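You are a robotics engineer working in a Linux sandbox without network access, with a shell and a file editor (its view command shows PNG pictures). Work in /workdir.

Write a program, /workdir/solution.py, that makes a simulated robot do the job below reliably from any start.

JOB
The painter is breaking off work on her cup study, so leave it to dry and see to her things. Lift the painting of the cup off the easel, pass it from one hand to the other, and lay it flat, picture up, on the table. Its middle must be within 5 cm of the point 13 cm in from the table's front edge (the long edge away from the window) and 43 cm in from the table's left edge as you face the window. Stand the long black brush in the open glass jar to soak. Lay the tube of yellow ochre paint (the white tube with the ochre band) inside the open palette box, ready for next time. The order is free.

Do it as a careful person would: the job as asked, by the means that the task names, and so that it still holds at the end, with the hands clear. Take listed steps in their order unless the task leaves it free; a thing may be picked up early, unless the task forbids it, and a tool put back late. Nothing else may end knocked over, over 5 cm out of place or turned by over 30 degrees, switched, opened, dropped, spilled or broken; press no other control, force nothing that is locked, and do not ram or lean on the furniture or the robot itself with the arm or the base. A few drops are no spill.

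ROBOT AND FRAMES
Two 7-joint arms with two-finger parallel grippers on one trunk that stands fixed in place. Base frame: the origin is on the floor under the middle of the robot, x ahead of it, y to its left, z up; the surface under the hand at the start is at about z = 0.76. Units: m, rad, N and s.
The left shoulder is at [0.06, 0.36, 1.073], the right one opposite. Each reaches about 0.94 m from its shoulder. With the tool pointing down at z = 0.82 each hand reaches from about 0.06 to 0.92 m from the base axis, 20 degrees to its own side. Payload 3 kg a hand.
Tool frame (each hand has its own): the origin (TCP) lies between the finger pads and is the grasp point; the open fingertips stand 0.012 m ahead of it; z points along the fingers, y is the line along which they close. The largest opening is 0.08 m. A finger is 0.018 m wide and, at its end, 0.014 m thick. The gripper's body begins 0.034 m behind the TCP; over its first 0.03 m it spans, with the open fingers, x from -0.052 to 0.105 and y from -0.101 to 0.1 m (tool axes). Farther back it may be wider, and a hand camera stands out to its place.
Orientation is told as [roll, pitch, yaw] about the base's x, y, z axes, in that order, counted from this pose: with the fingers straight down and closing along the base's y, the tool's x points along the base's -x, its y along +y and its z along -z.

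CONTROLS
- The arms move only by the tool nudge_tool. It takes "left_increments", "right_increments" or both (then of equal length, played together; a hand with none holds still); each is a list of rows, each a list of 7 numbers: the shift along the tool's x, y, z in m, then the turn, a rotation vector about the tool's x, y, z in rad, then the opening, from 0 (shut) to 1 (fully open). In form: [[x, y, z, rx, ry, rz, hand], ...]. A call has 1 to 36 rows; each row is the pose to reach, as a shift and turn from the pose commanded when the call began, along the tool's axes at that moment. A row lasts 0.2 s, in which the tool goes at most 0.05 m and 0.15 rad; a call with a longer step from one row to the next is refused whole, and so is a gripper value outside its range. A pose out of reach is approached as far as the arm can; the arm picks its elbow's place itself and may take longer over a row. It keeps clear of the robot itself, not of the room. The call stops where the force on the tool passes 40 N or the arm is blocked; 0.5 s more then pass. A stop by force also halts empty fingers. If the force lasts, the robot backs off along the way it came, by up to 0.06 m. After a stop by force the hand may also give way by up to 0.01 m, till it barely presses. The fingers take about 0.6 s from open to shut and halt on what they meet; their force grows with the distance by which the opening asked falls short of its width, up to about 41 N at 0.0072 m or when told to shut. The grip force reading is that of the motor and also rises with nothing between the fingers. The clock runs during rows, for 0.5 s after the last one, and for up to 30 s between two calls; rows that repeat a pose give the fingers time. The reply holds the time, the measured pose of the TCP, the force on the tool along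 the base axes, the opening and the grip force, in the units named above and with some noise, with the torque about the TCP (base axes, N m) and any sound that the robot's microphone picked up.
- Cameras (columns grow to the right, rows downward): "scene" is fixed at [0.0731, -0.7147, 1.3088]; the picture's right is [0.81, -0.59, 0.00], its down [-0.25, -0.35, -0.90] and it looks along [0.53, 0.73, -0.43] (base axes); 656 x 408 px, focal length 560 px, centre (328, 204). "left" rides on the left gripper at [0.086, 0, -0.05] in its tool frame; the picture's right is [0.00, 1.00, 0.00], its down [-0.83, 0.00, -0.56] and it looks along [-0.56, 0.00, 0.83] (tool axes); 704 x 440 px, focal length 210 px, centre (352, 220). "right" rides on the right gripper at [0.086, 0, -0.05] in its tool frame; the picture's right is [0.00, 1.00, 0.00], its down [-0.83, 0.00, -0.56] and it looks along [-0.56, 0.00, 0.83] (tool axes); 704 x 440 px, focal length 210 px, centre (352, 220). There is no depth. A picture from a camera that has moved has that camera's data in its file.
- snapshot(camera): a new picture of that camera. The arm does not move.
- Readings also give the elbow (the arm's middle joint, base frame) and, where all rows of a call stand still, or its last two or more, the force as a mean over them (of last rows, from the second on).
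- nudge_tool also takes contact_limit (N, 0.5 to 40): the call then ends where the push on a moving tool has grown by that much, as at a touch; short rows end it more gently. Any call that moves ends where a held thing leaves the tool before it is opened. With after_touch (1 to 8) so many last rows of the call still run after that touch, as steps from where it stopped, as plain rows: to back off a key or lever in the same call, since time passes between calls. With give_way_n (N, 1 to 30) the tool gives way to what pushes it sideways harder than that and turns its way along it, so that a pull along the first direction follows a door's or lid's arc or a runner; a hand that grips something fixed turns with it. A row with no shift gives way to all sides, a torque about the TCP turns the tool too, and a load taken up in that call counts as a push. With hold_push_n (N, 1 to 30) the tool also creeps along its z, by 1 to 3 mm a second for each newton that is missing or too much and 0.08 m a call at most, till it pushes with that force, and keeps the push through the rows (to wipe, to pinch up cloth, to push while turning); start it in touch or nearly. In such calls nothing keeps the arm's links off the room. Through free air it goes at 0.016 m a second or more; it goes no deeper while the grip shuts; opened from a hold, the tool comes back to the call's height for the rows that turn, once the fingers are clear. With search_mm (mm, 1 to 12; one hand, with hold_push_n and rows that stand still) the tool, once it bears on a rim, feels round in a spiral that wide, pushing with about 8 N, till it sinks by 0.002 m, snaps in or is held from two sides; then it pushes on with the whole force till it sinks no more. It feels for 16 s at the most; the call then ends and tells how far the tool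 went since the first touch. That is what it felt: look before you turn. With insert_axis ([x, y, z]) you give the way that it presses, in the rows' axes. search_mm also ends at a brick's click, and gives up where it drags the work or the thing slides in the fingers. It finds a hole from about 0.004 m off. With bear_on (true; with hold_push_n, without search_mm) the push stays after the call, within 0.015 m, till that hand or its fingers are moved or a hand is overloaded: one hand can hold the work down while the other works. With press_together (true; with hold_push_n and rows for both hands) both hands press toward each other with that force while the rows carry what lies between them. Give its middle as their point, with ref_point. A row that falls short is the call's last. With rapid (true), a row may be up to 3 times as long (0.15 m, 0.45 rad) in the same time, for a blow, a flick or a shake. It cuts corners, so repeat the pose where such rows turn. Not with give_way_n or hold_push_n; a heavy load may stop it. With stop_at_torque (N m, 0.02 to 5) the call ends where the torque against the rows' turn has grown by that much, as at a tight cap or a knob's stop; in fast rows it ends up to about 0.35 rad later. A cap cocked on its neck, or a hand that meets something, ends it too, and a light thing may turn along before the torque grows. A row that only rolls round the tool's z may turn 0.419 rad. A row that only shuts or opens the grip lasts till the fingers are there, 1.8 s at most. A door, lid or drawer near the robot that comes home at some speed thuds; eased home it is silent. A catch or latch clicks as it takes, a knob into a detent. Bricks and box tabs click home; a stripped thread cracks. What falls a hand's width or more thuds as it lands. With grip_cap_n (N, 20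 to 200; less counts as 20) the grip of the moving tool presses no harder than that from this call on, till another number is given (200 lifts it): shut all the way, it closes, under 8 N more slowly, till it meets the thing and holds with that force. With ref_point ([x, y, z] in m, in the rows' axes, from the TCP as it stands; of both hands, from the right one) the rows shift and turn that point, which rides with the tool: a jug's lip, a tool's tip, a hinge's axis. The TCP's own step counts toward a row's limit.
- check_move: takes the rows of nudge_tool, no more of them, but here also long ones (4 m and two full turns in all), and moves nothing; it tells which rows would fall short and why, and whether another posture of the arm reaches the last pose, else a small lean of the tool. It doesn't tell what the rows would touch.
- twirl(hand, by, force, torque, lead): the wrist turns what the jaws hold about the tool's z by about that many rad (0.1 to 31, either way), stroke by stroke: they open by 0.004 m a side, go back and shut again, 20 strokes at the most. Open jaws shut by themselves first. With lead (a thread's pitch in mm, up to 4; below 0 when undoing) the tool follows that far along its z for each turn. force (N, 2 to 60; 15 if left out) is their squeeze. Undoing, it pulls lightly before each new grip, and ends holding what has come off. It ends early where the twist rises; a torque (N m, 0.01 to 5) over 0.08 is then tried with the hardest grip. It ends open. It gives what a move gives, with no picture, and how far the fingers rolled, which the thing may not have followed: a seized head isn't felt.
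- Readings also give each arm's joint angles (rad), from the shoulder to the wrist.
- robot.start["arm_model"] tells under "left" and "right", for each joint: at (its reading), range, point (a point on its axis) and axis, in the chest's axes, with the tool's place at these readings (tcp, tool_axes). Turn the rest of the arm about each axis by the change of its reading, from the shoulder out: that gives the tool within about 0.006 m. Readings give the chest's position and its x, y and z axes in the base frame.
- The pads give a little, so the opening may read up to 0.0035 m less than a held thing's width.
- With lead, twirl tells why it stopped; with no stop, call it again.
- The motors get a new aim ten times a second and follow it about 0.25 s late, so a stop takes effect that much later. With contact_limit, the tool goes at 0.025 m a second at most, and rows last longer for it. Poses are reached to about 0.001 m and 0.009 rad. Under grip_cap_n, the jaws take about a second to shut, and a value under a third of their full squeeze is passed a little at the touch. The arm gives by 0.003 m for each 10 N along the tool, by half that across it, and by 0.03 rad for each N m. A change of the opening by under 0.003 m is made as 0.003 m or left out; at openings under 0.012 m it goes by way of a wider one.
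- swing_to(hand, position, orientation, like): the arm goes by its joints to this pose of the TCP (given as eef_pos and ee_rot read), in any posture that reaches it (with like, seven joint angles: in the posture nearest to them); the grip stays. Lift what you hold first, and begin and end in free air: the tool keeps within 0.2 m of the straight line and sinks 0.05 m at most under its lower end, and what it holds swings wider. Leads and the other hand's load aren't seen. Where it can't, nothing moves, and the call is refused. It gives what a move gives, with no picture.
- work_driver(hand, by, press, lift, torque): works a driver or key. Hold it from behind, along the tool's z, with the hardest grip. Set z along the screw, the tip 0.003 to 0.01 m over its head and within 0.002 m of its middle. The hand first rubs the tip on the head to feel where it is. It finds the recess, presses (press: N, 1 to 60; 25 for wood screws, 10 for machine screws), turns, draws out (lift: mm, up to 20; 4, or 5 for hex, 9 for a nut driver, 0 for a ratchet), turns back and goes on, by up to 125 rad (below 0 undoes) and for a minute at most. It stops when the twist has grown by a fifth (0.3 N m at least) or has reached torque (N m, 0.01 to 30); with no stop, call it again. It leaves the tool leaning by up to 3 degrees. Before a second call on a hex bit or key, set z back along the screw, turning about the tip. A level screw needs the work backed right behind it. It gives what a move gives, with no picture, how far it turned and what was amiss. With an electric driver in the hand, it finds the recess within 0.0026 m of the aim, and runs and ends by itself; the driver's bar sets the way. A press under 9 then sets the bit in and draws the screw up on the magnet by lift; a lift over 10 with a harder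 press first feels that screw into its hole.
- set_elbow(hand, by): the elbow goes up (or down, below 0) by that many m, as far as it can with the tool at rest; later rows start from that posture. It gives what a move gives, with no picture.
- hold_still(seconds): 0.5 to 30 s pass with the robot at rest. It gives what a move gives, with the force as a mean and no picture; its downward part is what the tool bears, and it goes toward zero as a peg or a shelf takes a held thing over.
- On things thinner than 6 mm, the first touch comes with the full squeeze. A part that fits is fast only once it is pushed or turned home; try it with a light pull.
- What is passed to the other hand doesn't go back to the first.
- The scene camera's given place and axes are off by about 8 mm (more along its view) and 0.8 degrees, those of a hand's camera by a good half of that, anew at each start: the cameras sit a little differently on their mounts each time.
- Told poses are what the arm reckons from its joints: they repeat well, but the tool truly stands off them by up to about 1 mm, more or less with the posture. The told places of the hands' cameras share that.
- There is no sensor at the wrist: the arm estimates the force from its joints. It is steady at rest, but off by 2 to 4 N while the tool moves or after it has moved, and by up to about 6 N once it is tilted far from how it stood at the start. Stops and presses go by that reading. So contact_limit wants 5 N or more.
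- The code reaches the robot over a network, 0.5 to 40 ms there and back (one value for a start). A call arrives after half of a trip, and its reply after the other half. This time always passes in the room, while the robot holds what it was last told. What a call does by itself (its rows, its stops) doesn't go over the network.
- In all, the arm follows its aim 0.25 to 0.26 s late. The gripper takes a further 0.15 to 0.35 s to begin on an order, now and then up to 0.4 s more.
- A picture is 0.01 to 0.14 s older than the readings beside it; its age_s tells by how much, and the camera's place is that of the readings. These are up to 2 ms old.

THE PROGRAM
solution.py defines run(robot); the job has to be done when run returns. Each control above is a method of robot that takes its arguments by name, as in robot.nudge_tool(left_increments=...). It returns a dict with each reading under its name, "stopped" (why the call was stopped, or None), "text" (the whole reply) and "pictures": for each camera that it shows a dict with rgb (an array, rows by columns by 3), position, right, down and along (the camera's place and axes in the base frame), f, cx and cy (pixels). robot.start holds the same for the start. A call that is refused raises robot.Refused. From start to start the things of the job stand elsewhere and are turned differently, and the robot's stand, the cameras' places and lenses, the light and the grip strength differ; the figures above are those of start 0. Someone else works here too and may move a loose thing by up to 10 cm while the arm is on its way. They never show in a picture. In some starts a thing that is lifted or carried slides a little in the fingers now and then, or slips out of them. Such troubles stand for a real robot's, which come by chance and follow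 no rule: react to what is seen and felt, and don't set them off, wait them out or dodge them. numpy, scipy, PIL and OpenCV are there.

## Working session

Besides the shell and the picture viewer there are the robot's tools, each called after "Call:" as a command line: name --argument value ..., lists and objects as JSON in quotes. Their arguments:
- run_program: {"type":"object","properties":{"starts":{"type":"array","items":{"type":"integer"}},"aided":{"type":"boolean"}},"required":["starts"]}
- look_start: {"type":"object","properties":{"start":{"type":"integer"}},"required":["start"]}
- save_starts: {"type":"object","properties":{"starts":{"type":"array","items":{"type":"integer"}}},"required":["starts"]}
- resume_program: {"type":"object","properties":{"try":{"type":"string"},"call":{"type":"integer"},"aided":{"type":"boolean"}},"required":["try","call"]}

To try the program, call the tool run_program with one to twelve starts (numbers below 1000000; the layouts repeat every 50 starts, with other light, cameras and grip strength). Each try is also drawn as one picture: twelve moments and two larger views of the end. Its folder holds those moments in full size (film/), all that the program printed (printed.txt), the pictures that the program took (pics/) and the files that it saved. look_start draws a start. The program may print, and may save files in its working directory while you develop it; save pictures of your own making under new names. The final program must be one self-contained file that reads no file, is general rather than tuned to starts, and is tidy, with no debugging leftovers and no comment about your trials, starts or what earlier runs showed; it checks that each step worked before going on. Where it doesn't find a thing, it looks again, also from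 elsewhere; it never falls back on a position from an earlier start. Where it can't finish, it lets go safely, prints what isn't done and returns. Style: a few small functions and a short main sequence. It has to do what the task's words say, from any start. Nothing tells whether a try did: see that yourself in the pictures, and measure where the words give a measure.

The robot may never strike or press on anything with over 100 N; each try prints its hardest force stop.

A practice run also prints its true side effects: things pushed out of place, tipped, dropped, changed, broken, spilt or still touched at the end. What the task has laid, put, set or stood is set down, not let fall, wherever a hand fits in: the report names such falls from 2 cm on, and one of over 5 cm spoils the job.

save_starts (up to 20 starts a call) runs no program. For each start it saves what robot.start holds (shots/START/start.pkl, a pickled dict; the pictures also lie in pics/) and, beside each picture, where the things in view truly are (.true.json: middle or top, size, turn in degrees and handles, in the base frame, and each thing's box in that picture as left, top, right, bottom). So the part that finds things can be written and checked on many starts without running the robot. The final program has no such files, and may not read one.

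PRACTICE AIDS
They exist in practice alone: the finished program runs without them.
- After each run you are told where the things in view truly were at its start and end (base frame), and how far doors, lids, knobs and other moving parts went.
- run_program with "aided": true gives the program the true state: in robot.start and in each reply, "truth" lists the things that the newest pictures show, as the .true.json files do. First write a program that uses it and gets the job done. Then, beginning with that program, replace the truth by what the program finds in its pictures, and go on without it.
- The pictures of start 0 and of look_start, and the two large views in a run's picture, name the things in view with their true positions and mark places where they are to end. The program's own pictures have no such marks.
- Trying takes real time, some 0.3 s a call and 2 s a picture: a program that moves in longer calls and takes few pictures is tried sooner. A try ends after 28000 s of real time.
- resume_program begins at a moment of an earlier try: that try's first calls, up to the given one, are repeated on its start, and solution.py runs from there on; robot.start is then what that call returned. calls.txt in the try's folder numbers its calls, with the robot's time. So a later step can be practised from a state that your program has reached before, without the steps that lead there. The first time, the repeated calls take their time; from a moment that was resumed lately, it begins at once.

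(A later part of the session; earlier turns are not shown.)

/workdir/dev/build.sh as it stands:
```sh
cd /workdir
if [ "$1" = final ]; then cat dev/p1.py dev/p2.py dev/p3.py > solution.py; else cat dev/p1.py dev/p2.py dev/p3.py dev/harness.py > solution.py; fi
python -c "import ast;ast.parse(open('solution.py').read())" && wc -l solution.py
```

```bash
cd /workdir && sh dev/build.sh final && wc -l solution.py && awk 'length>120' solution.py | head; sed -n 1,330p solution.py
```

```text
907 solution.py
907 solution.py
"""Lays the cup painting out to dry, stands the black brush in the jar and puts the ochre tube in the palette box."""
import itertools
import warnings
from typing import NamedTuple

import cv2
import numpy as np
from scipy.optimize import least_squares
from scipy.spatial.transform import Rotation as Rot

warnings.filterwarnings("ignore", message="Gimbal lock")

X, Y, Z = LEVEL = np.eye(3)
DOWN = np.diag([-1.0, 1.0, -1.0])
TABLE = 0.76
BOX_FLOOR = TABLE + 0.01
LONGEST = 0.716  # from the shoulder to the wrist of a straight arm
CAMERA = np.array([0.086, 0.0, -0.05])  # in the tool's frame
SHOULDER = {"left": np.array([0.06, 0.36, 1.073]), "right": np.array([0.06, -0.36, 1.073])}
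PARKED = {"left": np.array([0.42, 0.45, 1.10]), "right": np.array([0.36, -0.60, 1.10])}
ELBOW_UP = [0.0, -0.4, 0.0, 2.5, 0.0, 1.1, 0.0]


class Trouble(Exception):
    """A step did not work."""


def need(result, trouble):
    if not result:
        raise Trouble(trouble)
    return result


def first(results, trouble):
    return need(next(filter(None, results), None), trouble)


def cheapest(options):
    """Options that begin with a cost, in its order and without it."""
    return [option[1:] for option in sorted(options, key=lambda option: option[0])]


# ---------------------------------------------------------------- geometry

class Pose(NamedTuple):
    p: np.ndarray
    R: np.ndarray = LEVEL

    def __matmul__(self, other):
        return Pose(self.p + self.R @ other.p, self.R @ other.R)

    def __add__(self, shift):
        return Pose(self.p + shift, self.R)

    def __sub__(self, shift):
        return Pose(self.p - shift, self.R)

    def inverse(self):
        return Pose(-self.R.T @ self.p, self.R.T)

    def back(self, distance):
        return Pose(self.p - self.R[:, 2] * distance, self.R)

    def off(self, other):
        """Distance between two poses, with a turn counted at a lever of 0.1 m."""
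        return np.linalg.norm(self.p - other.p) + 0.1 * Rot.from_matrix(self.R.T @ other.R).magnitude()


def at(x, y, z, R=LEVEL):
    return Pose(np.array([x, y, z], float), R)


def unit(v):
    return np.asarray(v, float) / np.linalg.norm(v)


def turn(axis, degrees):
    return cv2.Rodrigues(unit(axis) * np.radians(degrees))[0]


def heading(v):
    return np.degrees(np.arctan2(v[1], v[0]))


def frame(z, y):
    """Tool axes with the fingers along z, closing as nearly as possible along y."""
    z = unit(z)
    y = unit(y - z * (y @ z))
    return np.c_[np.cross(y, z), y, z]


def between(a, b, step, turns=0):
    """Poses along the straight way from a to b, with so many whole turns of roll added."""
    D = a.R.T @ b.R
    roll = np.arctan2(D[1, 0] - D[0, 1], D[0, 0] + D[1, 1])
    lean = Rot.from_matrix(D @ Rot.from_rotvec(-roll * Z).as_matrix()).as_rotvec()
    roll += 2 * np.pi * turns
    angle = np.hypot(roll, np.linalg.norm(lean))
    n = np.ceil(max(np.linalg.norm(b.p - a.p) / step, angle / min(0.12, 5 * step), 1))
    return [Pose(a.p + (b.p - a.p) * s, a.R @ (Rot.from_rotvec(lean * s) * Rot.from_rotvec(roll * s * Z)).as_matrix())
            for s in np.arange(1, n + 1) / n]


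# ---------------------------------------------------------------- arms

def hand_points(opening):
    """Points on the fingers, the gripper's body and its camera, in the tool's frame."""
    fingers = [(x, side * (opening / 2 + y), z) for side in (1, -1) for x in (0.009, -0.009)
               for z, thickness in ((0.012, 0.014), (-0.008, 0.014), (-0.03, 0.026)) for y in (0, thickness)]
    face = [(x, y, -0.034) for y in np.linspace(-0.1, 0.1, 41) for x in (0.02, -0.02)]
    edges = [(x, side * y, z) for x, y in ((0.02, 0.099), (-0.02, 0.099), (-0.052, 0.015)) for side in (1, -1)
             for z in np.linspace(-0.036, -0.08, 12)]
    stubs = (-0.04, -0.036), (-0.052, -0.036), (0.09, -0.043), (0.072, -0.06), (0.1, -0.058), (0.108, -0.073)
    return np.array(fingers + face + edges + [(x, y, z) for y in (-0.015, 0, 0.015) for x, z in stubs])


class Arm:
    """One arm with its gripper and camera. A move that fails, or the loss of what it holds, raises Trouble."""

    def __init__(self, robot, name):
        self.robot, self.name = robot, name
        self.model = {key: np.array(value) for key, value in robot.start["arm_model"][name].items()}
        self.chest = np.array(robot.start["chest position"])
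        self.seat = np.zeros(6)
        self.asked_opening = 0.08
        self.holding, self.taken_at = False, None
        self.read(robot.start)

    def read(self, reply):
        self.pose = Pose(np.array(reply[self.name + "_eef_pos"]),
                         Rot.from_euler("xyz", reply[self.name + "_ee_rot"]).as_matrix() @ DOWN)
        self.q = np.array(reply[self.name + "_joint angles"])
        self.opening = reply[self.name + "_opening"]
        if self.holding and (self.opening < 0.0015 or "left the tool" in str(reply["stopped"])):
            self.holding = False
            raise Trouble(f"it slipped from the {self.name} hand")
        return reply["stopped"]

    def forward(self, q):
        """The tool's pose at these joint angles, and a point on each joint's axis and its direction."""
        link, points, axes = Pose(self.chest), [], []
        for point, axis, angle in zip(self.model["point"], self.model["axis"], q - self.model["at"]):
            points.append(link.p + link.R @ point)
            axes.append(link.R @ axis)
            spin = turn(axis, np.degrees(angle))
            link = link @ Pose(point - spin @ point, spin)
        return link @ Pose(self.model["tcp"], self.model["tool_axes"].T), np.array(points), np.array(axes)

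    def posture(self, goal):
        """Joint angles at a pose with the elbow up, and the whole turns of roll that keep the last joint in range."""
        q = self.q
        for aim in between(self.pose, goal, 0.04) + [goal] * 8:
            for _ in range(2):
                tool, points, axes = self.forward(q)
                miss = np.r_[aim.p - tool.p, 0.3 * cv2.Rodrigues(aim.R @ tool.R.T)[0].ravel(), -0.03 * q[2]]
                J = np.r_[np.cross(axes, tool.p - points).T, 0.3 * axes.T, 0.03 * np.eye(7)[2:3]]
                q = q + np.linalg.solve(J.T @ J + 2e-3 * np.eye(7), J.T @ miss)
        over = np.round((q[6] - self.model["range"][6].mean()) / (2 * np.pi))
        q[6] -= 2 * np.pi * over
        return q, -over * np.sign(axes[6] @ goal.R[:, 2])

    def slack(self, goal):
        """How far each joint is from its nearer limit at a pose."""
        q, (low, high) = self.posture(goal)[0], self.model["range"].T
        return np.minimum(q - low, high - q)

    def stretch(self, pose):
        """The distance from the shoulder to the wrist at a pose."""
        wrist = pose.back(0.207).p - SHOULDER[self.name]
        along = wrist @ pose.R[:, 2]
        return np.hypot(along, np.sqrt(wrist @ wrist - along ** 2) - 0.088)

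    def way(self, goal, step=0.04):
        return between(self.pose, goal, step, self.posture(goal)[1])

    def rows(self, poses):
        rows, last = [], np.zeros(3)
        for shift, spin in (self.pose.inverse() @ pose for pose in poses):
            spin = Rot.from_matrix(spin).as_rotvec()
            last = spin - 2 * np.pi * unit(spin) if spin @ last < -1 else spin
            rows.append([*shift, *last, self.asked_opening / 0.08])
        return {self.name + "_increments": np.round(rows, 5).tolist()}

    def reaches(self, poses):
        thinned = poses[::-(len(poses) // 36 + 1)][::-1]
        return "would fall short" not in self.robot.check_move(**self.rows(thinned))["text"]

    def reaches_by(self, hover, goal):
        return self.reaches(self.way(hover) + between(hover, goal, 0.035))

    def play(self, poses, **options):
        """Goes through the poses; tells whether it was stopped."""
        return any(self.read(self.robot.nudge_tool(**self.rows(poses[k:k + 24]), **options))
                   for k in range(0, len(poses), 24))

    def follow(self, poses, within=0.012):
        need(not self.play(poses) and self.pose.off(poses[-1]) < within, f"the {self.name} hand stopped short")

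    def move(self, goal, step=0.035):
        self.follow(between(self.pose, goal, step))

    def feel(self, goal, step=0.005):
        """Moves slowly until it gets there or touches something; tells whether it touched."""
        return self.play(between(self.pose, goal, step), contact_limit=8)

    def settle(self, goal, early):
        """Feels its way to a pose, and allows a touch only so early."""
        self.feel(goal)
        need(np.linalg.norm(self.pose.p - goal.p) < early, f"the {self.name} hand met something")

    def swing(self, goal, like):
        reply = self.robot.swing_to(hand=self.name, position=goal.p.tolist(), like=list(map(float, like)),
                                    orientation=Rot.from_matrix(goal.R @ DOWN).as_euler("xyz").tolist())
        need(not self.read(reply), f"the {self.name} arm was stopped")

    def travel(self, goal, step=0.04, within=0.012):
        """A long move through free air: straight where the arm can, else by its joints."""
        way = self.way(goal, step)
        if self.reaches(way):
            return self.follow(way, within)
        self.rise(1.0)
        self.swing(goal + Z * max(1.0 - goal.p[2], 0), self.posture(goal)[0])
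        self.follow(between(self.pose, goal, step), within)

    def rise(self, height):
        inward = (SHOULDER[self.name] - self.pose.p) * [1, 1, 0]
        if self.pose.p[2] < height:
            self.play(between(self.pose, self.pose + (Z + 0.2 * inward) * (height - self.pose.p[2]), 0.035))

    def park(self):
        home = Pose(PARKED[self.name], DOWN)
        if self.pose.off(home) > 0.01:
            self.rise(1.06)
            try:
                self.swing(home, ELBOW_UP)
            except self.robot.Refused:
                self.play(self.way(home), contact_limit=10)
                self.swing(home, ELBOW_UP)

    def jaws(self, opening, **options):
        self.asked_opening, self.holding = min(opening, 0.08), False
        return self.play([self.pose] * 3, **options)

    def grasp(self, thinnest, thickest, force=200, put_back=True):
        """Shuts the jaws on a thing of about this width; put_back is whether it can be left here again."""
        if self.jaws(0, grip_cap_n=force):
            self.play([self.pose.back(0.001)] * 3)
        if not thinnest < self.opening < thickest:
            self.jaws(self.opening + 0.02)
            raise Trouble(f"the {self.name} hand missed its grip")
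        self.holding, self.taken_at = True, self.pose if put_back else None

    def look(self):
        self.read(self.robot.hold_still(seconds=0.5))
        return View(self.robot.snapshot(camera=self.name)["pictures"][self.name], self.seat)

    def aim(self, eye, target, ahead=None):
        """Takes the camera to eye, with target in the part of the picture that the fingers leave free."""
        sight = unit(np.subtract(target, eye))
        across = unit(np.cross(sight, turn(Z, heading(sight) if ahead is None else ahead) @ -X))
        R = frame(turn(across, 15) @ sight, across)
        pose = Pose(eye - R @ CAMERA, R)
        if self.stretch(pose) > LONGEST - 0.02:
            return self.aim(eye + 0.01 * unit((SHOULDER[self.name] - eye) * [1, 1, 0]), target, ahead)
        self.travel(pose, within=0.1)

    def view(self, eye, target, ahead=None):
        self.aim(eye, target, ahead)
        return self.look()


# ---------------------------------------------------------------- cameras

class View:
    """A hand camera's picture; seat is how far the camera sits off its told place (shift, turn)."""

    def __init__(self, picture, seat):
        self.picture = picture
        self.f, self.centre = float(picture["f"]), np.float32([picture["cx"], picture["cy"]])
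        self.tone = np.log(picture["rgb"][:275].astype(np.float32) + 6)  # the fingers begin below these rows
        self.reseat(seat)

    def reseat(self, seat):
        told = np.c_[self.picture["right"], self.picture["down"], self.picture["along"]]
        self.eye = self.picture["position"] + told @ seat[:3]
        self.axes = told @ Rot.from_rotvec(seat[3:]).as_matrix()

    def pixels(self, points):
        d = (points - self.eye.astype(points.dtype)) @ self.axes.astype(points.dtype)
        return d[..., :2] * (self.f / np.maximum(d[..., 2:], 1e-3)) + self.centre

    def rays(self, pixels):
        return np.c_[(pixels - self.centre) / self.f, np.ones(len(pixels))] @ self.axes.T

    def sample(self, points):
        """Log colours at a table of points; NaN where they are out of view."""
        return cv2.remap(self.tone, np.float32(self.pixels(points) - 0.5), None, cv2.INTER_LINEAR,
                         borderValue=(np.nan,) * 3)


def keypoints(view, cell=0.0012):
    """Marks on the table as seen from above: their places, pixels and descriptors."""
    x, y = np.arange(0.15, 1.1, cell)[:, None], np.arange(-0.7, 0.8, cell)
    plan = np.stack(np.broadcast_arrays(x, y, BOX_FLOOR), -1)
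    grey = 16 * np.exp(view.sample(plan).mean(-1) / 2)
    near = np.uint8(np.isfinite(grey) & (np.linalg.norm(plan - view.eye, axis=-1) < 0.62))
    keys, descriptors = cv2.SIFT_create(contrastThreshold=0.015).detectAndCompute(
        np.uint8(np.nan_to_num(grey).clip(0, 255)), cv2.erode(near, np.ones((15, 15))))
    places = plan[0, 0] + cell * np.reshape([(key.pt[1], key.pt[0], 0) for key in keys], (-1, 3))
    return places, view.pixels(places), descriptors


def shared_marks(views):
    """For each two views from different places, the pixels at which both show the same marks."""
    marked = [(view, *keypoints(view)) for view in views]
    for (a, at_a, px_a, keys_a), (b, at_b, px_b, keys_b) in itertools.combinations(marked, 2):
        if min(len(at_a), len(at_b)) > 1 and np.linalg.norm(a.eye - b.eye) > 0.05:
            same = [(m.queryIdx, m.trainIdx) for m, n in cv2.BFMatcher().knnMatch(keys_a, keys_b, k=2)
                    if m.distance < 0.8 * n.distance and np.linalg.norm(at_a[m.queryIdx] - at_b[m.trainIdx]) < 0.05]
            i, j = np.array(same, int).reshape(-1, 2).T
            yield a, px_a[i], b, px_b[j]


def calibrate(groups):
    """The seats of the cameras, one for each group of views, at which the rays to the same marks meet."""
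    shared, usual = list(shared_marks(itertools.chain(*groups))), np.repeat([0.005, 0.008], 3)

    def gaps(x):
        for group, seat in zip(groups, x.reshape(-1, 6) * usual):
            for view in group:
```

```bash
cd /workdir && sed -n 330,620p solution.py
```

```text
            for view in group:
                view.reseat(seat)
        skew = [(np.cross(a.rays(i), b.rays(j)), b.eye - a.eye) for a, i, b, j in shared]
        return np.concatenate([n @ base / np.linalg.norm(n, axis=1) / 0.001 for n, base in skew] + [x / 2])

    x = np.zeros(6 * len(groups))
    for loss in ("soft_l1", "cauchy"):
        x = least_squares(gaps, x, loss=loss).x
    gaps(x)
    return x.reshape(-1, 6) * usual


# ---------------------------------------------------------------- what the things look like
# A look is a list of point pairs in a thing's own frame, each with the contrast that is expected between them.

BRIGHT, WARM, YELLOW = np.ones(3) / 3, np.array([1, 0, -1]), np.array([0.5, 0.5, -1])


def pairs(a, b, colour=(0, 0, 0), change=0, weight=1):
    """Points a have more of a colour than points b, or differ from them; with a weight below 0 they are alike."""
    a, b = np.broadcast_arrays(*(np.stack(np.broadcast_arrays(*p), -1).reshape(-1, 3) for p in (a, b)))
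    return np.c_[a, b, np.tile([*colour, change, weight / len(a)], (len(a), 1))]


def outline(length, width, z, gap, **contrast):
    """Pairs across the four sides of a rectangle, from inside to outside."""
    s = np.linspace(-0.45, 0.45, 7)
    sides = [[(s * length, k * (width / 2 + g), z) for g in (-gap, gap)] for k in (1, -1)]
    ends = [[(k * (length / 2 + g), s * width, z) for g in (-gap, gap)] for k in (1, -1)]
    return np.vstack([pairs(*edge, **contrast) for edge in sides + ends])


def ring(a, b, n, x=0, y=0):
    t = np.linspace(0, 2 * np.pi, n, endpoint=False)
    return x + a * np.cos(t), y + b * np.sin(t), 0


def corner_look():
    """The table's front left corner: two long edges with plain table inside them."""
    y, x = np.linspace(-1.2, -0.05, 40), np.linspace(0.02, 0.25, 12)
    return np.vstack([pairs((g, y, 0), (-g, y, 0), change=1.5) for g in (0.004, 0.012)]
                     + [pairs((g, y, 0), (g + 0.015, y, 0), change=1.5, weight=-0.5) for g in (0.004, 0.02, 0.036)]
                     + [pairs((x, g, 0), (x, -g, 0), 2 * BRIGHT) for g in (0.004, 0.012)]
                     + [pairs((x, -g, 0), (x, -g - 0.03, 0), change=1.5, weight=-0.5) for g in (0.004, 0.034)])


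def painting_look():
    """From the middle, x to the picture's right and z out of it: the outline, the dark coffee, the saucer's shadow."""
    cup, coffee = ring(0.046, 0.026, 10, 0.025, 0.038), ring(0.022, 0.008, 10, 0.025, 0.038)
    x, y = np.array([[-0.075, -0.05, -0.025], [-0.054, -0.061, -0.066]])
    return np.vstack([outline(0.24, 0.18, 0.002, gap, change=2) for gap in (0.002, 0.007)]
                     + [pairs(cup, coffee, 2 * BRIGHT, weight=4)]
                     + [pairs((x, y + g, 0), (x, y, 0), 3 * BRIGHT) for g in (0.018, -0.018)])


def lying_brush_look():
    """From the tip, x along the handle: tan bristles, a bright ferrule and a long grey line on the brown table."""
    head, handle = np.linspace(0.004, 0.054, 6), np.linspace(0.07, 0.29, 14)
    return np.vstack([pairs((head, 0, 0), (head, g, 0), 2 * BRIGHT, weight=2) for g in (0.009, -0.009)]
                     + [pairs((handle, 0, 0), (handle, g, 0), -2 * WARM, change=2, weight=2) for g in (0.007, -0.007)]
                     + [pairs((handle, 0.007, 0), (handle, -0.007, 0), change=2, weight=-2),
                        pairs((0.003, 0, 0), ([-0.003, -0.01], 0, 0), 1.5 * BRIGHT),
                        pairs((0.052, 0, 0), ([0.063, 0.07], 0, 0), 1.5 * BRIGHT, weight=0.5),
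                        pairs((0.008, 0, 0), ([0.03, 0.045], 0, 0), 4 * WARM, weight=0.5)])


def upright_brush_look():
    """The same frame, seen along y: a dark line against the room."""
    head, handle = np.linspace(0.004, 0.05, 6), np.linspace(0.065, 0.2, 14)
    return np.vstack([pairs((handle, 0, g), (handle, 0, 0), 1.5 * BRIGHT, 0.5, weight=2) for g in (0.008, -0.008)]
                     + [pairs((head, 0, g), (head, 0, 0), change=2, weight=0.5) for g in (0.007, -0.007)]
                     + [pairs((handle, 0, 0.008), (handle, 0, -0.008), change=2, weight=-1),
                        pairs(([0.045, 0.052], 0, 0), ([0.07, 0.063], 0, 0), BRIGHT)])


def standing_brush_look():
    """The same frame: the part of the handle that stands out of the jar, darker than what was there before."""
    handle = np.linspace(0.08, 0.3, 30)
    return np.vstack([pairs((handle, 0, g), (handle, 0, 0), 2 * BRIGHT) for g in (0.008, -0.008)])


def jar_look():
    """The golden ring round the jar's neck."""
    gold, inside, outside = (ring(r, r, 32) for r in (0.0285, 0.022, 0.035))
    return np.vstack([pairs(gold, beside, BRIGHT + 6 * YELLOW) for beside in (inside, outside)]
                     + [pairs(inside, outside, change=2, weight=-0.3)])


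def ochre_band():
    y = np.array([-0.006, 0, 0.006])
    return [pairs((0.022, y, 0.014), (white, y, 0.013), 1.5 * YELLOW, weight=2) for white in (0.007, 0.036, -0.02)]


def tube_look():
    """From the middle, x toward the cap: the ochre band, the dark cap and the white outline on the table."""
    x, y = np.linspace(-0.042, 0.008, 4), np.array([-0.006, 0, 0.006])
    half, z = 0.0125 + (0.04 - x) * 0.055, 0.001 + x * 0.12
    return np.vstack(ochre_band()
                     + [pairs((x, k * (half - g), z), (x, k * (half + g), z), 0.8 * BRIGHT)
                        for k in (1, -1) for g in (0.003, 0.008)]
                     + [pairs((0.022, y, 0.014), (0.022, g, 0.005), BRIGHT + YELLOW) for g in (0.024, -0.024)]
                     + [pairs((-0.046, y, -0.005), (-0.054, y, -0.005), 0.8 * BRIGHT),
                        pairs((0.036, y, 0.01), (0.048, y, 0.01), 0.8 * BRIGHT)])


def boxed_tube_look():
    """The same frame, on the box's white floor: the ochre band, the dark cap and the plain body."""
    x, y = np.linspace(-0.042, -0.009, 3), np.array([-0.006, 0, 0.006])
    return np.vstack(ochre_band()
                     + [pairs((g, y, 0.01), (0.048, y * 0.6, 0.01), BRIGHT, weight=2) for g in (0.036, 0, -0.03)]
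                     + [pairs((x, 0, 0), (x + 0.012, g, 0.003), change=2, weight=-2) for g in (0.008, -0.008)])


def box_look():
    """From the middle of the white floor, y toward the row of paint blobs: the floor, the rim, the dark blobs."""
    x, y = np.array([[-0.137, -0.1, -0.136, -0.03], [0.061, 0.09, 0.011, 0.07]])
    return np.vstack([outline(0.315, 0.23, 0, gap, colour=BRIGHT - WARM, weight=0.5) for gap in (0.006, 0.02)]
                     + [outline(0.335, 0.25, 0.025, 0.002, colour=2 * BRIGHT, weight=1.5),
                        pairs((-x, -y, 0), (x, y, 0.003), BRIGHT, weight=2)])


CORNER, PAINTING, JAR, BOX = corner_look(), painting_look(), jar_look(), box_look()
LYING_BRUSH, UPRIGHT_BRUSH, STANDING_BRUSH = lying_brush_look(), upright_brush_look(), standing_brush_look()
TUBE, BOXED_TUBE = tube_look(), boxed_tube_look()


# ---------------------------------------------------------------- finding things

def match(views, look, places, axes, least=1):
    """How well a look agrees with the views at each pose, up to 1; least is the part of it that should be in view."""
    look, places, axes = map(np.float32, (look, places, axes))
    points, colour, change = np.r_[look[:, :3], look[:, 3:6]], look[:, 6:9], look[:, 9]
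    weight, scores = look[:, 10] / look[:, 10].clip(0).sum(), []
    for k in range(0, len(places), 2000):
        placed = points @ axes[k:k + 2000].transpose(0, 2, 1) + places[k:k + 2000, None]
        d = np.subtract(*np.split(np.array([view.sample(placed) for view in views]), 2, axis=2))
        agree = np.tanh(np.einsum("vnpc,pc->vnp", d, colour) + change * np.sqrt(np.einsum("vnpc,vnpc->vnp", d, d)))
        seen = np.isfinite(agree).sum(0)
        scores.append(np.nansum(agree, 0) / seen.clip(1) @ weight / np.maximum((seen > 0) @ weight.clip(0), least))
    return np.concatenate(scores)


def find(views, look, guess, span, enough, tries=5000, least=1, about=np.zeros(3)):
    """The best pose of a look within a span of a guess (m and degrees, its own axes); None if it agrees too little."""
    span, random = np.r_[span[:3], np.radians(span[3:])], np.random.default_rng(0)

    def poses(x):
        spin = Rot.from_euler("xyz", x[:, 3:]).as_matrix()
        return guess.p + (x[:, :3] + about - spin @ about) @ guess.R.T, guess.R @ spin

    x = (np.arange(tries)[:, None] * np.sqrt([2, 3, 5, 7, 11, 13]) % 1 * 2 - 1) * span
    score, step = match(views, look, *poses(x), least), np.minimum(span, [0.008] * 3 + [0.1] * 3)
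    for keep in (300, 200, 120, 80, 50, 30, 20, 12, 8, 5, 3, 2, 1, 1, 1, 1):
        size = 3000 // max(keep, 5)
        noise = random.normal(size=(keep, size, 6)) * step * np.linspace(0, 1, size)[:, None] ** 2
        brood = (x[np.argsort(-score)[:keep], None] + noise).clip(-1.1 * span, 1.1 * span)
        scores = match(views, look, *poses(brood.reshape(-1, 6)), least).reshape(keep, size)
        x, score, step = brood[np.arange(keep), scores.argmax(1)], scores.max(1), step * 0.9
    return Pose(*(part[0] for part in poses(x))) if score[0] > enough else None


def search(arm, viewpoints, *what, **options):
    """Looks from one place after another until the last two pictures show the thing; None if none do."""
    views = []
    for eye, target, ahead in viewpoints:
        views.append(arm.view(eye, (*target, TABLE), ahead))
        found = len(views) > 1 and find(views[-2:], *what, **options)
        if found:
            return found


# ---------------------------------------------------------------- the table

def survey(left, right):
    """Calibrates the hand cameras on what lies on the table, and finds the table's front left corner."""
    middle = [((0.58, 0.04, 1.10), (0.58, -0.12), -70), ((0.38, -0.12, 1.10), (0.56, -0.14), 0),
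              ((0.50, -0.20, 1.08), (0.55, -0.12), 50)]
    tours = [(left, [((0.30, 0.45, 1.18), (0.40, 0.45), 0), ((0.58, 0.50, 1.18), (0.58, 0.40), -90), *middle]),
             (right, [((0.27, -0.25, 1.12), (0.36, -0.25), 0), *middle, ((0.62, -0.36, 1.10), (0.66, -0.24), 110)])]
    left.park()
    right.park()
    groups = []
    for arm, tour in tours:
        groups.append([arm.view(eye, (*target, TABLE), ahead) for eye, target, ahead in tour])
        arm.park()
    left.seat, right.seat = calibrate(groups)
    corner = CORNER, at(0.3, 0.7, TABLE), [0.2, 0.25, 0, 0, 0, 10], 0.15, 20000
    elsewhere = [((0.25, 0.60, 1.20), (0.28, 0.60), 0), ((0.45, 0.50, 1.20), (0.40, 0.50), -90),
                 ((0.30, 0.30, 1.20), (0.30, 0.40), 60)]
    return need(find(groups[0][:2] + groups[1][:2], *corner) or search(left, elsewhere, *corner),
                "the table was not found")


def find_box(arm):
    viewpoints = [((0.38, -0.25, 1.12), (0.60, -0.25), 0), ((0.55, -0.22, 1.12), (0.70, -0.25), 0),
                  ((0.58, 0.04, 1.10), (0.62, -0.15), -70), ((0.60, -0.36, 1.10), (0.68, -0.24), 60)]
    return need(search(arm, viewpoints, BOX, at(0.6, -0.25, BOX_FLOOR), [0.3, 0.3, 0, 0, 0, 180], 0.45, 60000),
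                "the palette box was not found")


def box_clearance(points, box):
    """How far points keep from the palette box's walls and from the paint on its floor."""
    local = (points - box.p) @ box.R
    outside = np.max(np.abs(local[:, :2]) - [0.1675, 0.125], axis=1)
    walls = np.maximum(np.abs(outside + 0.0025) - 0.0025, local[:, 2] - 0.025)
    return np.minimum(walls, np.maximum(outside, local[:, 2] - 0.015)).min()


# ---------------------------------------------------------------- the painting

LEFT_EDGE = at(-0.105, 0.068, 0, turn(Z, -5) @ frame(X, Z))  # grips, in the painting's frame
RIGHT_EDGE = at(0.098, 0, 0, frame(-X, Z))
RIGHT_RIM = RIGHT_EDGE.back(0.019)
HANDOVER = at(0.46, 0.08, 0.97, turn(Z, -68))


def find_on_easel(arm):
    viewpoints = [((0.45, -0.15, 1.14), (0.85, 0.1), 25), ((0.45, 0.10, 1.14), (0.88, 0.12), 0),
                  ((0.38, -0.05, 1.20), (0.75, 0.1), 10), ((0.55, -0.05, 1.18), (0.85, 0.15), 30)]
    facing = at(0.78, 0.12, 0.86, turn(Z, -85) @ turn(X, 55))
    return need(search(arm, viewpoints, PAINTING, facing, [0.2, 0.12, 0.17, 15, 20, 20], 0.78, 200000),
                "the painting was not found on the easel")


def lift_painting(left, right, painting):
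    """The left hand takes the painting off the easel by its edge while the right one watches."""
    def seen():
        return need(find([right.look()], PAINTING, painting, [0.02, 0.02, 0.02, 8, 8, 8], 0.78),
                    "the painting is not where it was seen")

    right.aim(painting.p + painting.R @ [0.03, 0, 0.22] + Z * 0.1, painting.p)
    painting = seen()
    beside = (painting @ LEFT_EDGE).back(0.06)
    left.travel(beside + Z * 0.13)
    left.jaws(0.044)
    left.move(beside + Z * 0.04)
    left.settle(beside, 0.01)
    painting = seen()
    grip = painting @ LEFT_EDGE + painting.R[:, 2] * 0.001
    left.settle(grip.back(0.04), 0.004)
    left.settle(grip, 0.004)
    left.grasp(0.002, 0.007)
    over_ledge = left.pose + painting.R @ [0, 0.06, 0.012]
    left.move(over_ledge - X * max(left.stretch(over_ledge) - LONGEST, 0), 0.01)
    left.move(left.pose + Z * 0.06 - X * 0.02, 0.015)


def held_painting(view, arm, edge):
    """The painting as it is seen in a hand, where it may have slid or turned between the pads."""
    return find([view], PAINTING, arm.pose @ edge.inverse(), [0.025, 0.03, 0, 0, 0, 35], 0.6, 20000, about=edge.p)


def pass_painting(left, right):
    """Holds the painting out flat and takes it over with the right hand."""
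    right.travel(at(0.45, -0.25, 1.15, DOWN))
    left.travel(HANDOVER @ LEFT_EDGE, 0.025)
    views = (right.view(HANDOVER.p + HANDOVER.R @ [0.15, side, 0.25], HANDOVER.p) for side in (0, 0.06, -0.06))
    painting = first((held_painting(view, left, LEFT_EDGE) for view in views), "the painting was not seen in the hand")
    grip = painting @ RIGHT_EDGE
    right.travel(grip.back(0.09) + Z * 0.1)
    right.move(grip.back(0.06))
    right.move(grip, 0.015)
    right.grasp(0.002, 0.007, put_back=False)
    left.jaws(0.06)
    left.move(left.pose.back(0.07))
    left.move(Pose(left.pose.p + Z * 0.12 + Y * 0.05, turn(left.pose.R[:, 2], 40) @ left.pose.R))


def leaning(goal, tilt, gap):
    """The painting tilted up about its far edge, which is so far above its place."""
    return goal @ at(-0.12, 0, gap, turn(Y, -tilt)) @ at(0.121, 0, 0)


def prop_painting(left, right, goal):
    """Stands the painting on its far edge and grips it anew at the very rim, while the left hand watches."""
    def seen():
        return held_painting(left.look(), right, RIGHT_EDGE) or right.pose @ RIGHT_EDGE.inverse()

    left.aim(goal.p + [0.03, 0.30, 0.36], goal.p + Z * 0.05)
    right.travel(leaning(goal, 60, 0.04) @ RIGHT_EDGE, 0.025)
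    right.move(leaning(goal, 60, 0.02) @ seen().inverse() @ right.pose, 0.01)
    right.feel(leaning(goal, 60, -0.003) @ seen().inverse() @ right.pose)
    right.jaws(0.012)
    right.move(seen() @ RIGHT_RIM, 0.005)
    right.grasp(0.002, 0.007, put_back=False)


def lower_painting(arm, goal):
    """Tips the painting down by its rim, then opens the hand and lets it slide off the lower finger."""
    arm.follow([leaning(goal, tilt, 0.003) @ RIGHT_RIM for tilt in np.linspace(60, 24, 13)])
    for opening in (0.03, 0.055, 0.08):
```

```bash
cd /workdir && sed -n 620,910p solution.py
```

```text
    for opening in (0.03, 0.055, 0.08):
        arm.jaws(opening)
    fingertip = goal @ at(0.12, 0, 0.012, turn(Y, -50) @ RIGHT_RIM.R)
    arm.play(between(arm.pose, fingertip @ at(0, 0.04, -0.012), 0.006))
    arm.move(arm.pose + goal.R[:, 0] * 0.02, 0.005)
    arm.move(arm.pose + goal.R[:, 0] * 0.03 + Z * 0.15)


def dry_painting(left, right, corner):
    goal = corner @ at(0.13, -0.43, 0, turn(Z, -90))
    lift_painting(left, right, find_on_easel(right))
    pass_painting(left, right)
    prop_painting(left, right, goal)
    lower_painting(right, goal)
    painting = find([left.look()], PAINTING, goal + Z * 0.002, [0.12, 0.12, 0, 0, 0, 45], 0.65, 30000)
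    need(painting and np.linalg.norm(painting.p - goal.p) < 0.04, "the painting does not lie in its place")


# ---------------------------------------------------------------- the brush

BRUSH_MIDDLE, BRUSH_HEIGHT = X * 0.1525, 0.005
DIPPING_GRIP = 0.215  # from the tip
JAR_FLOOR, JAR_RING = TABLE + 0.004, TABLE + 0.077


def find_jar(arm):
    viewpoints = [((0.58, 0.50, 1.18), (0.60, 0.40), -90), ((0.50, 0.40, 1.16), (0.64, 0.40), 0),
                  ((0.62, 0.55, 1.15), (0.62, 0.52), -60), ((0.58, 0.25, 1.15), (0.62, 0.25), -20)]
    jar = search(arm, viewpoints, JAR, at(0.62, 0.38, JAR_RING), [0.3, 0.35, 0, 0, 0, 0], 0.33, 80000)
    arm.park()
    return need(jar, "the jar was not found")


def see_jar(view, jar):
    return need(find([view], JAR, jar, [0.13, 0.13, 0, 0, 0, 0], 0.33, 20000), "the jar is not where it was seen")


def find_brush(left, right, corner):
    """Looks for the brush along the front of the table, first on the right and then on the left."""
    on_right = [((0.25, -0.25, 1.14), (0.32, -0.25), 0), ((0.38, -0.12, 1.14), (0.42, -0.14), 0),
                ((0.45, -0.05, 1.12), (0.42, -0.2), -70), ((0.40, -0.40, 1.12), (0.40, -0.25), 80)]
    on_left = [((0.35, 0.15, 1.18), (0.45, 0.15), 0), ((0.40, 0.40, 1.18), (0.50, 0.40), 0),
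               ((0.55, 0.45, 1.18), (0.55, 0.35), -70)]
    for arm, viewpoints, middle, span in ((right, on_right, (0.15, -0.92), (0.16, 0.33)),
                                          (left, on_left, (0.25, -0.42), (0.27, 0.35))):
        guess = corner @ (at(*middle, BRUSH_HEIGHT) - BRUSH_MIDDLE)
        brush = search(arm, viewpoints, LYING_BRUSH, guess, [*span, 0, 0, 0, 180], 0.72, 300000, about=BRUSH_MIDDLE)
        arm.park()
        if brush:
            return brush
    raise Trouble("the brush was not found")


def brush_grips(arm, brush, box, jar):
    """Grips on the brush that keep off the box and the jar, each with a cost and whether it is fit for dipping."""
    for along, side, tilt in itertools.product((DIPPING_GRIP, 0.15, 0.09, 0.045, 0.26), (1, -1), (0, 20, -20)):
        grip = brush @ at(along, 0, 0.0085 + abs(tilt) * 1e-4, frame(-Z, side * Y) @ turn(Y, tilt))
        dipping = (arm.name, along, tilt) == ("left", DIPPING_GRIP, 0)
        slack = min(*arm.slack(grip), arm.posture(grip)[0][3] - 0.7)
        crowded = arm.name == "left" and np.linalg.norm((grip.back(0.15).p - SHOULDER["right"])[:2]) < 0.23
        hand = hand_points(0.035) @ grip.R.T + grip.p
        clear = box_clearance(hand, box) > 0.006 and np.linalg.norm((hand - jar.p)[:, :2], axis=1).min() > 0.05
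        if slack > (0.03 if dipping else -0.12) and clear and not crowded:
            yield 2 * abs(along - 0.15) + abs(tilt) / 100 - min(slack, 0.4) - 2 * dipping, arm, grip, dipping


def choose_brush_grip(arms, brush, box, jar):
    options = cheapest(option for arm in arms for option in brush_grips(arm, brush, box, jar))
    return first(((arm, grip, dipping) for arm, grip, dipping in options if arm.reaches_by(grip + Z * 0.1, grip)),
                 "no hand reaches the brush")


def pick_brush(arm, grip, brush):
    """Picks the brush off the table. Gives the hold: its pose in the tool's frame."""
    along = brush.inverse() @ grip
    arm.jaws(0.035)
    arm.travel(grip + Z * 0.1)
    brush = find([arm.look()], LYING_BRUSH, brush, [0.002, 0.015, 0, 0, 0, 4], 0.52, least=0.3, about=along.p)
    grip = need(brush, "the brush is not where it was seen") @ along
    arm.settle(grip + Z * 0.045, 0.004)
    arm.settle(grip, 0.004)
    arm.grasp(0.002, 0.013)
    hold = arm.pose.inverse() @ brush
    arm.move(arm.pose + Z * 0.06, 0.012)
    return hold


def lay_brush_within_reach(arm, hold, corner):
    """Lays the brush along the front of the table, where the left hand can take it for dipping."""
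    places = [corner @ at(0.09, -0.76, BRUSH_HEIGHT, turn(Z, way)) @ Pose(-BRUSH_MIDDLE) @ hold.inverse()
              for way in (90, -90)]
    place = max(places, key=lambda pose: min(arm.slack(pose)))
    arm.travel(place + Z * 0.06, 0.025)
    arm.settle(place, 0.02)
    arm.jaws(0.035)
    arm.park()


def dipped(jar, ahead, height, lean=12, aside=0):
    """The brush with its tip so high over the jar's floor, and its handle leaning ahead, away from the hand."""
    across = np.cross(Z, ahead)
    return Pose(np.r_[jar.p[:2], JAR_FLOOR + height] - ahead * aside, turn(across, lean) @ np.c_[Z, across, -ahead])


def dip_brush(left, right, hold, jar, ahead):
    """Aims the bristles at the jar's mouth by the right hand's camera and lowers them to its floor. Gives the jar."""
    for _ in range(5):
        view = right.look()
        jar = see_jar(view, jar)
        brush = find([view], UPRIGHT_BRUSH, left.pose @ hold, [0.05, 0, 0.006, 0, 35, 0], 0.68, 20000,
                     least=0.6, about=hold.inverse().p)
        hold = left.pose.inverse() @ need(brush, "the brush was not seen in the hand")
        if np.linalg.norm(brush.p - dipped(jar, ahead, 0.125).p) > 0.012:
            left.move(dipped(jar, ahead, 0.125) @ hold.inverse(), 0.015)
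            continue
        for stage in ((0.125,), (0.08,), (0.02, 18, 0.012), (-0.01, 18, 0.014)):
            if left.feel(dipped(jar, ahead, *stage) @ hold.inverse(), 0.008):
                break
        if (left.pose @ hold).p[2] < JAR_FLOOR + 0.02 and see_jar(right.look(), jar).off(jar) < 0.015:
            return jar
        left.move(dipped(jar, ahead, 0.14) @ hold.inverse(), 0.01)
    raise Trouble("the brush did not go into the jar")


def stand_brush(left, right, hold, jar):
    """Turns the brush upright over the jar, dips it, lets go and sees that it stands."""
    ahead = turn(Z, heading(jar.p - SHOULDER["left"]) - 50) @ X
    closing = turn(Z, -30) @ (dipped(jar, ahead, 0, 0) @ hold.inverse()).R[:, 1]
    left.move(left.pose + Z * 0.18, 0.025)
    left.travel(at(0.5, 0.5, 1.16, frame(-Z, closing)), 0.03)
    before = right.view(jar.p - turn(Z, 100) @ ahead * 0.22 + Z * 0.227, jar.p + Z * 0.085)
    jar = see_jar(before, jar)
    left.travel(dipped(jar, ahead, 0.165) @ hold.inverse(), 0.025)
    jar = dip_brush(left, right, hold, jar, ahead)
    left.jaws(0.03)
    left.move(left.pose.back(0.05), 0.015)
    left.move(left.pose - ahead * 0.05 + Z * 0.12)
    change = right.look()
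    change.tone -= before.tone
    need(find([change], STANDING_BRUSH, dipped(jar, ahead, 0, 25, 0.025), [0.01, 0, 0.02, 0, 25, 0], 0.3, least=0.7),
         "the brush was not seen standing in the jar")


def soak_brush(left, right, corner):
    jar = find_jar(left)
    for _ in range(3):
        box = find_box(right)
        brush = find_brush(left, right, corner)
        arm, grip, dipping = choose_brush_grip((left, right), brush, box, jar)
        hold = pick_brush(arm, grip, brush)
        if dipping:
            return stand_brush(left, right, hold, jar)
        lay_brush_within_reach(arm, hold, corner)
    raise Trouble("the left hand does not reach the brush")


# ---------------------------------------------------------------- the tube

TUBE_BAND, TUBE_CAP = (0.022, 0.025), (0.053, 0.015)  # how far from the middle, how wide


def find_tube(arm, corner):
    """Looks round the palette box from close above, as its walls can hide the tube from the front."""
    zone = corner @ at(0.45, -0.95, 0.007)
    spots = zone.p + [(0.14, 0, 0), (0.1, -0.08, 0), (0, 0.05, 0), (-0.12, -0.03, 0)]
    views = (arm.view(spot + [-0.13, 0, 0.25], spot) for spot in spots)
    return first((find([view], TUBE, zone, [0.3, 0.16, 0, 0, 0, 180], 0.73, 300000) for view in views),
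                 "the tube was not found")


def turn_tube(arm, tube):
    """Swings a tube that lies across the very end of the arm's reach round, between jaws that do not squeeze it."""
    grip = Pose((tube @ at(0.032, -0.005, 0.015)).p, frame([0.66, -0.37, -0.65], [-0.56, -0.82, -0.1]))
    arm.travel(grip.back(0.055) + Z * 0.025)
    arm.move(grip + Z * 0.04, 0.015)
    arm.settle(grip, 0.007)
    arm.jaws(0.029)
    arm.jaws(0.045)
    arm.move(arm.pose + Z * 0.055 - X * 0.005, 0.012)


def tube_grips(arm, tube, box):
    """Pinches of the tube that keep the hand off the table and the box, each with a cost, its opening and its hold."""
    pinches = ([(*TUBE_BAND, skew, 0) for skew in range(-55, 56, 5)]
               + [(*TUBE_CAP, 0, aside) for aside in (0, 0.005, -0.005)])
    slants = list(itertools.product(range(-45, 46, 5), range(-15, 16, 5), (1, -1)))
    for (along, width, skew, aside), (tilt, lean, side) in itertools.product(pinches, slants):
        pinched = tube @ at(along - abs(skew) * 2e-4, aside, 0.004, turn(Z, skew))
        R = tube.R @ turn(X, lean) @ turn(Z, skew) @ frame(-Z, side * Y) @ turn(Y, tilt)
        opening = min((width + 0.018 * abs(pinched.R[:, 0] @ tube.R[:, 1])) / np.cos(np.radians(skew)) + 0.011, 0.08)
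        grip, hand = Pose(pinched.p, R).back(0.007), hand_points(opening) @ R.T
        grip += Z * max(TABLE + 0.002 - grip.p[2] - hand[:, 2].min(), 0)
        overreach, clearance = arm.stretch(grip) - LONGEST, box_clearance(hand + grip.p, box)
        if R[2, 0] > -0.27 and grip.p[2] < TABLE + 0.024 and overreach < 0.003 and clearance > -0.002:
            cost = abs(skew) / 60 + abs(tilt) / 80 + abs(lean) / 30 + along * 40 + abs(aside) * 50
            high_at_tail = -opening * R[2, 1] * R[:, 1] @ tube.R[:, 0]
            cost += max(0.007 - clearance, 0) * 300 + max(overreach + 0.008, 0) * 60
            cost += max(high_at_tail - 0.003, 0) * 400
            yield cost, grip, opening, grip.inverse() @ pinched @ at(-along, 0, -0.004)


def pick_tube(arm, tube, box):
    """Pinches the tube from the sides, as squarely as the arm can, and lifts it. Gives the hold on it."""
    for grip, opening, hold in cheapest(tube_grips(arm, tube, box))[:60]:
        hover = grip.back(0.055) + Z * 0.025
        if arm.slack(grip)[6] > 0.15 and arm.reaches_by(hover, grip.back(0.004)):
            break
    else:
        raise Trouble("no grip on the tube is within reach")
    arm.travel(hover)
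    arm.jaws(opening)
    seen = find([arm.look()], TUBE, tube, [0.012, 0.012, 0, 0, 0, 10], 0.55, least=0.6)
    grip += (need(seen, "the tube is not where it was seen").p - tube.p) / 2
    arm.move(grip + Z * 0.04, 0.015)
    arm.settle(grip, 0.007)
    arm.grasp(0.009, 0.04, force=20)
    arm.move(arm.pose + Z * 0.055 - X * 0.005, 0.012)
    return hold


def lay_tube(left, right, hold, box):
    """Sets the tube down on a part of the box's floor that is free of paint blobs. Gives its place."""
    for _ in range(3):
        place = Pose((box @ at(0.025, -0.035, 0.006)).p, (right.pose @ hold).R)
        right.move(place @ hold.inverse() + Z * 0.045, 0.025)
        seen = find([left.look()], BOX, box, [0.12, 0.12, 0, 0, 0, 35], 0.4, 20000)
        if not seen or seen.off(box) < 0.015:
            break
        box = seen
    right.settle(place @ hold.inverse(), 0.018)
    right.jaws(right.opening + 0.02)
    right.move(right.pose + Z * 0.15)
    return place


def stow_tube(left, right, corner):
    box = find_box(right)
    tube = find_tube(right, corner)
    if np.linalg.norm(tube.p - SHOULDER["right"]) > 0.925 and tube.R[1, 0] < -0.95:
        turn_tube(right, tube)
        tube = find_tube(right, corner)
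    left.aim(box.p + [-0.05, 0.33, 0.32], box.p)
    place = lay_tube(left, right, pick_tube(right, tube, box), box)
    views = (right.view(place.p + [back, 0, 0.3], place.p) for back in (-0.05, -0.13))
    first((find([view], BOXED_TUBE, place, [0.04, 0.04, 0, 0, 0, 45], 0.62) for view in views),
          "the tube was not seen in the box")


# ---------------------------------------------------------------- the job

def let_go(arm):
    """Puts back or sets down what a hand holds, and draws the hand away."""
    if arm.holding:
        if arm.taken_at and arm.pose.off(arm.taken_at) > 0.1:
            arm.travel(arm.taken_at + Z * 0.08, 0.025)
        arm.feel(arm.taken_at or arm.pose + Z * (TABLE - arm.pose.p[2]))
    if arm.pose.p[2] < 1.0:
        arm.jaws(arm.opening + 0.015)
        arm.play(between(arm.pose, arm.pose.back(0.06), 0.015))
    arm.park()
    arm.jaws(0.08)


def attempt(task, step, arms, *arguments):
    """Tries a step up to three times, clearing the hands after each try."""
    failures, reasons = (Trouble, arms[0].robot.Refused), []
    for tries in range(1, 4):
        try:
            result = step(*arms, *arguments)
        except failures as trouble:
            reasons.append(str(trouble))
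        for arm in sorted(arms[::-1], key=lambda arm: arm.holding):
            try:
                let_go(arm)
            except failures as trouble:
                print(f"The {arm.name} hand could not be cleared: {trouble}")
        if len(reasons) < tries:
            return result
    print(f"Not done: {task} ({'; '.join(dict.fromkeys(reasons))})")


def run(robot):
    arms = Arm(robot, "left"), Arm(robot, "right")
    corner = attempt("the whole job", survey, arms)
    if corner:
        attempt("laying the painting on the table", dry_painting, arms, corner)
        attempt("standing the brush in the jar", soak_brush, arms, corner)
        attempt("laying the tube in the palette box", stow_tube, arms, corner)
```

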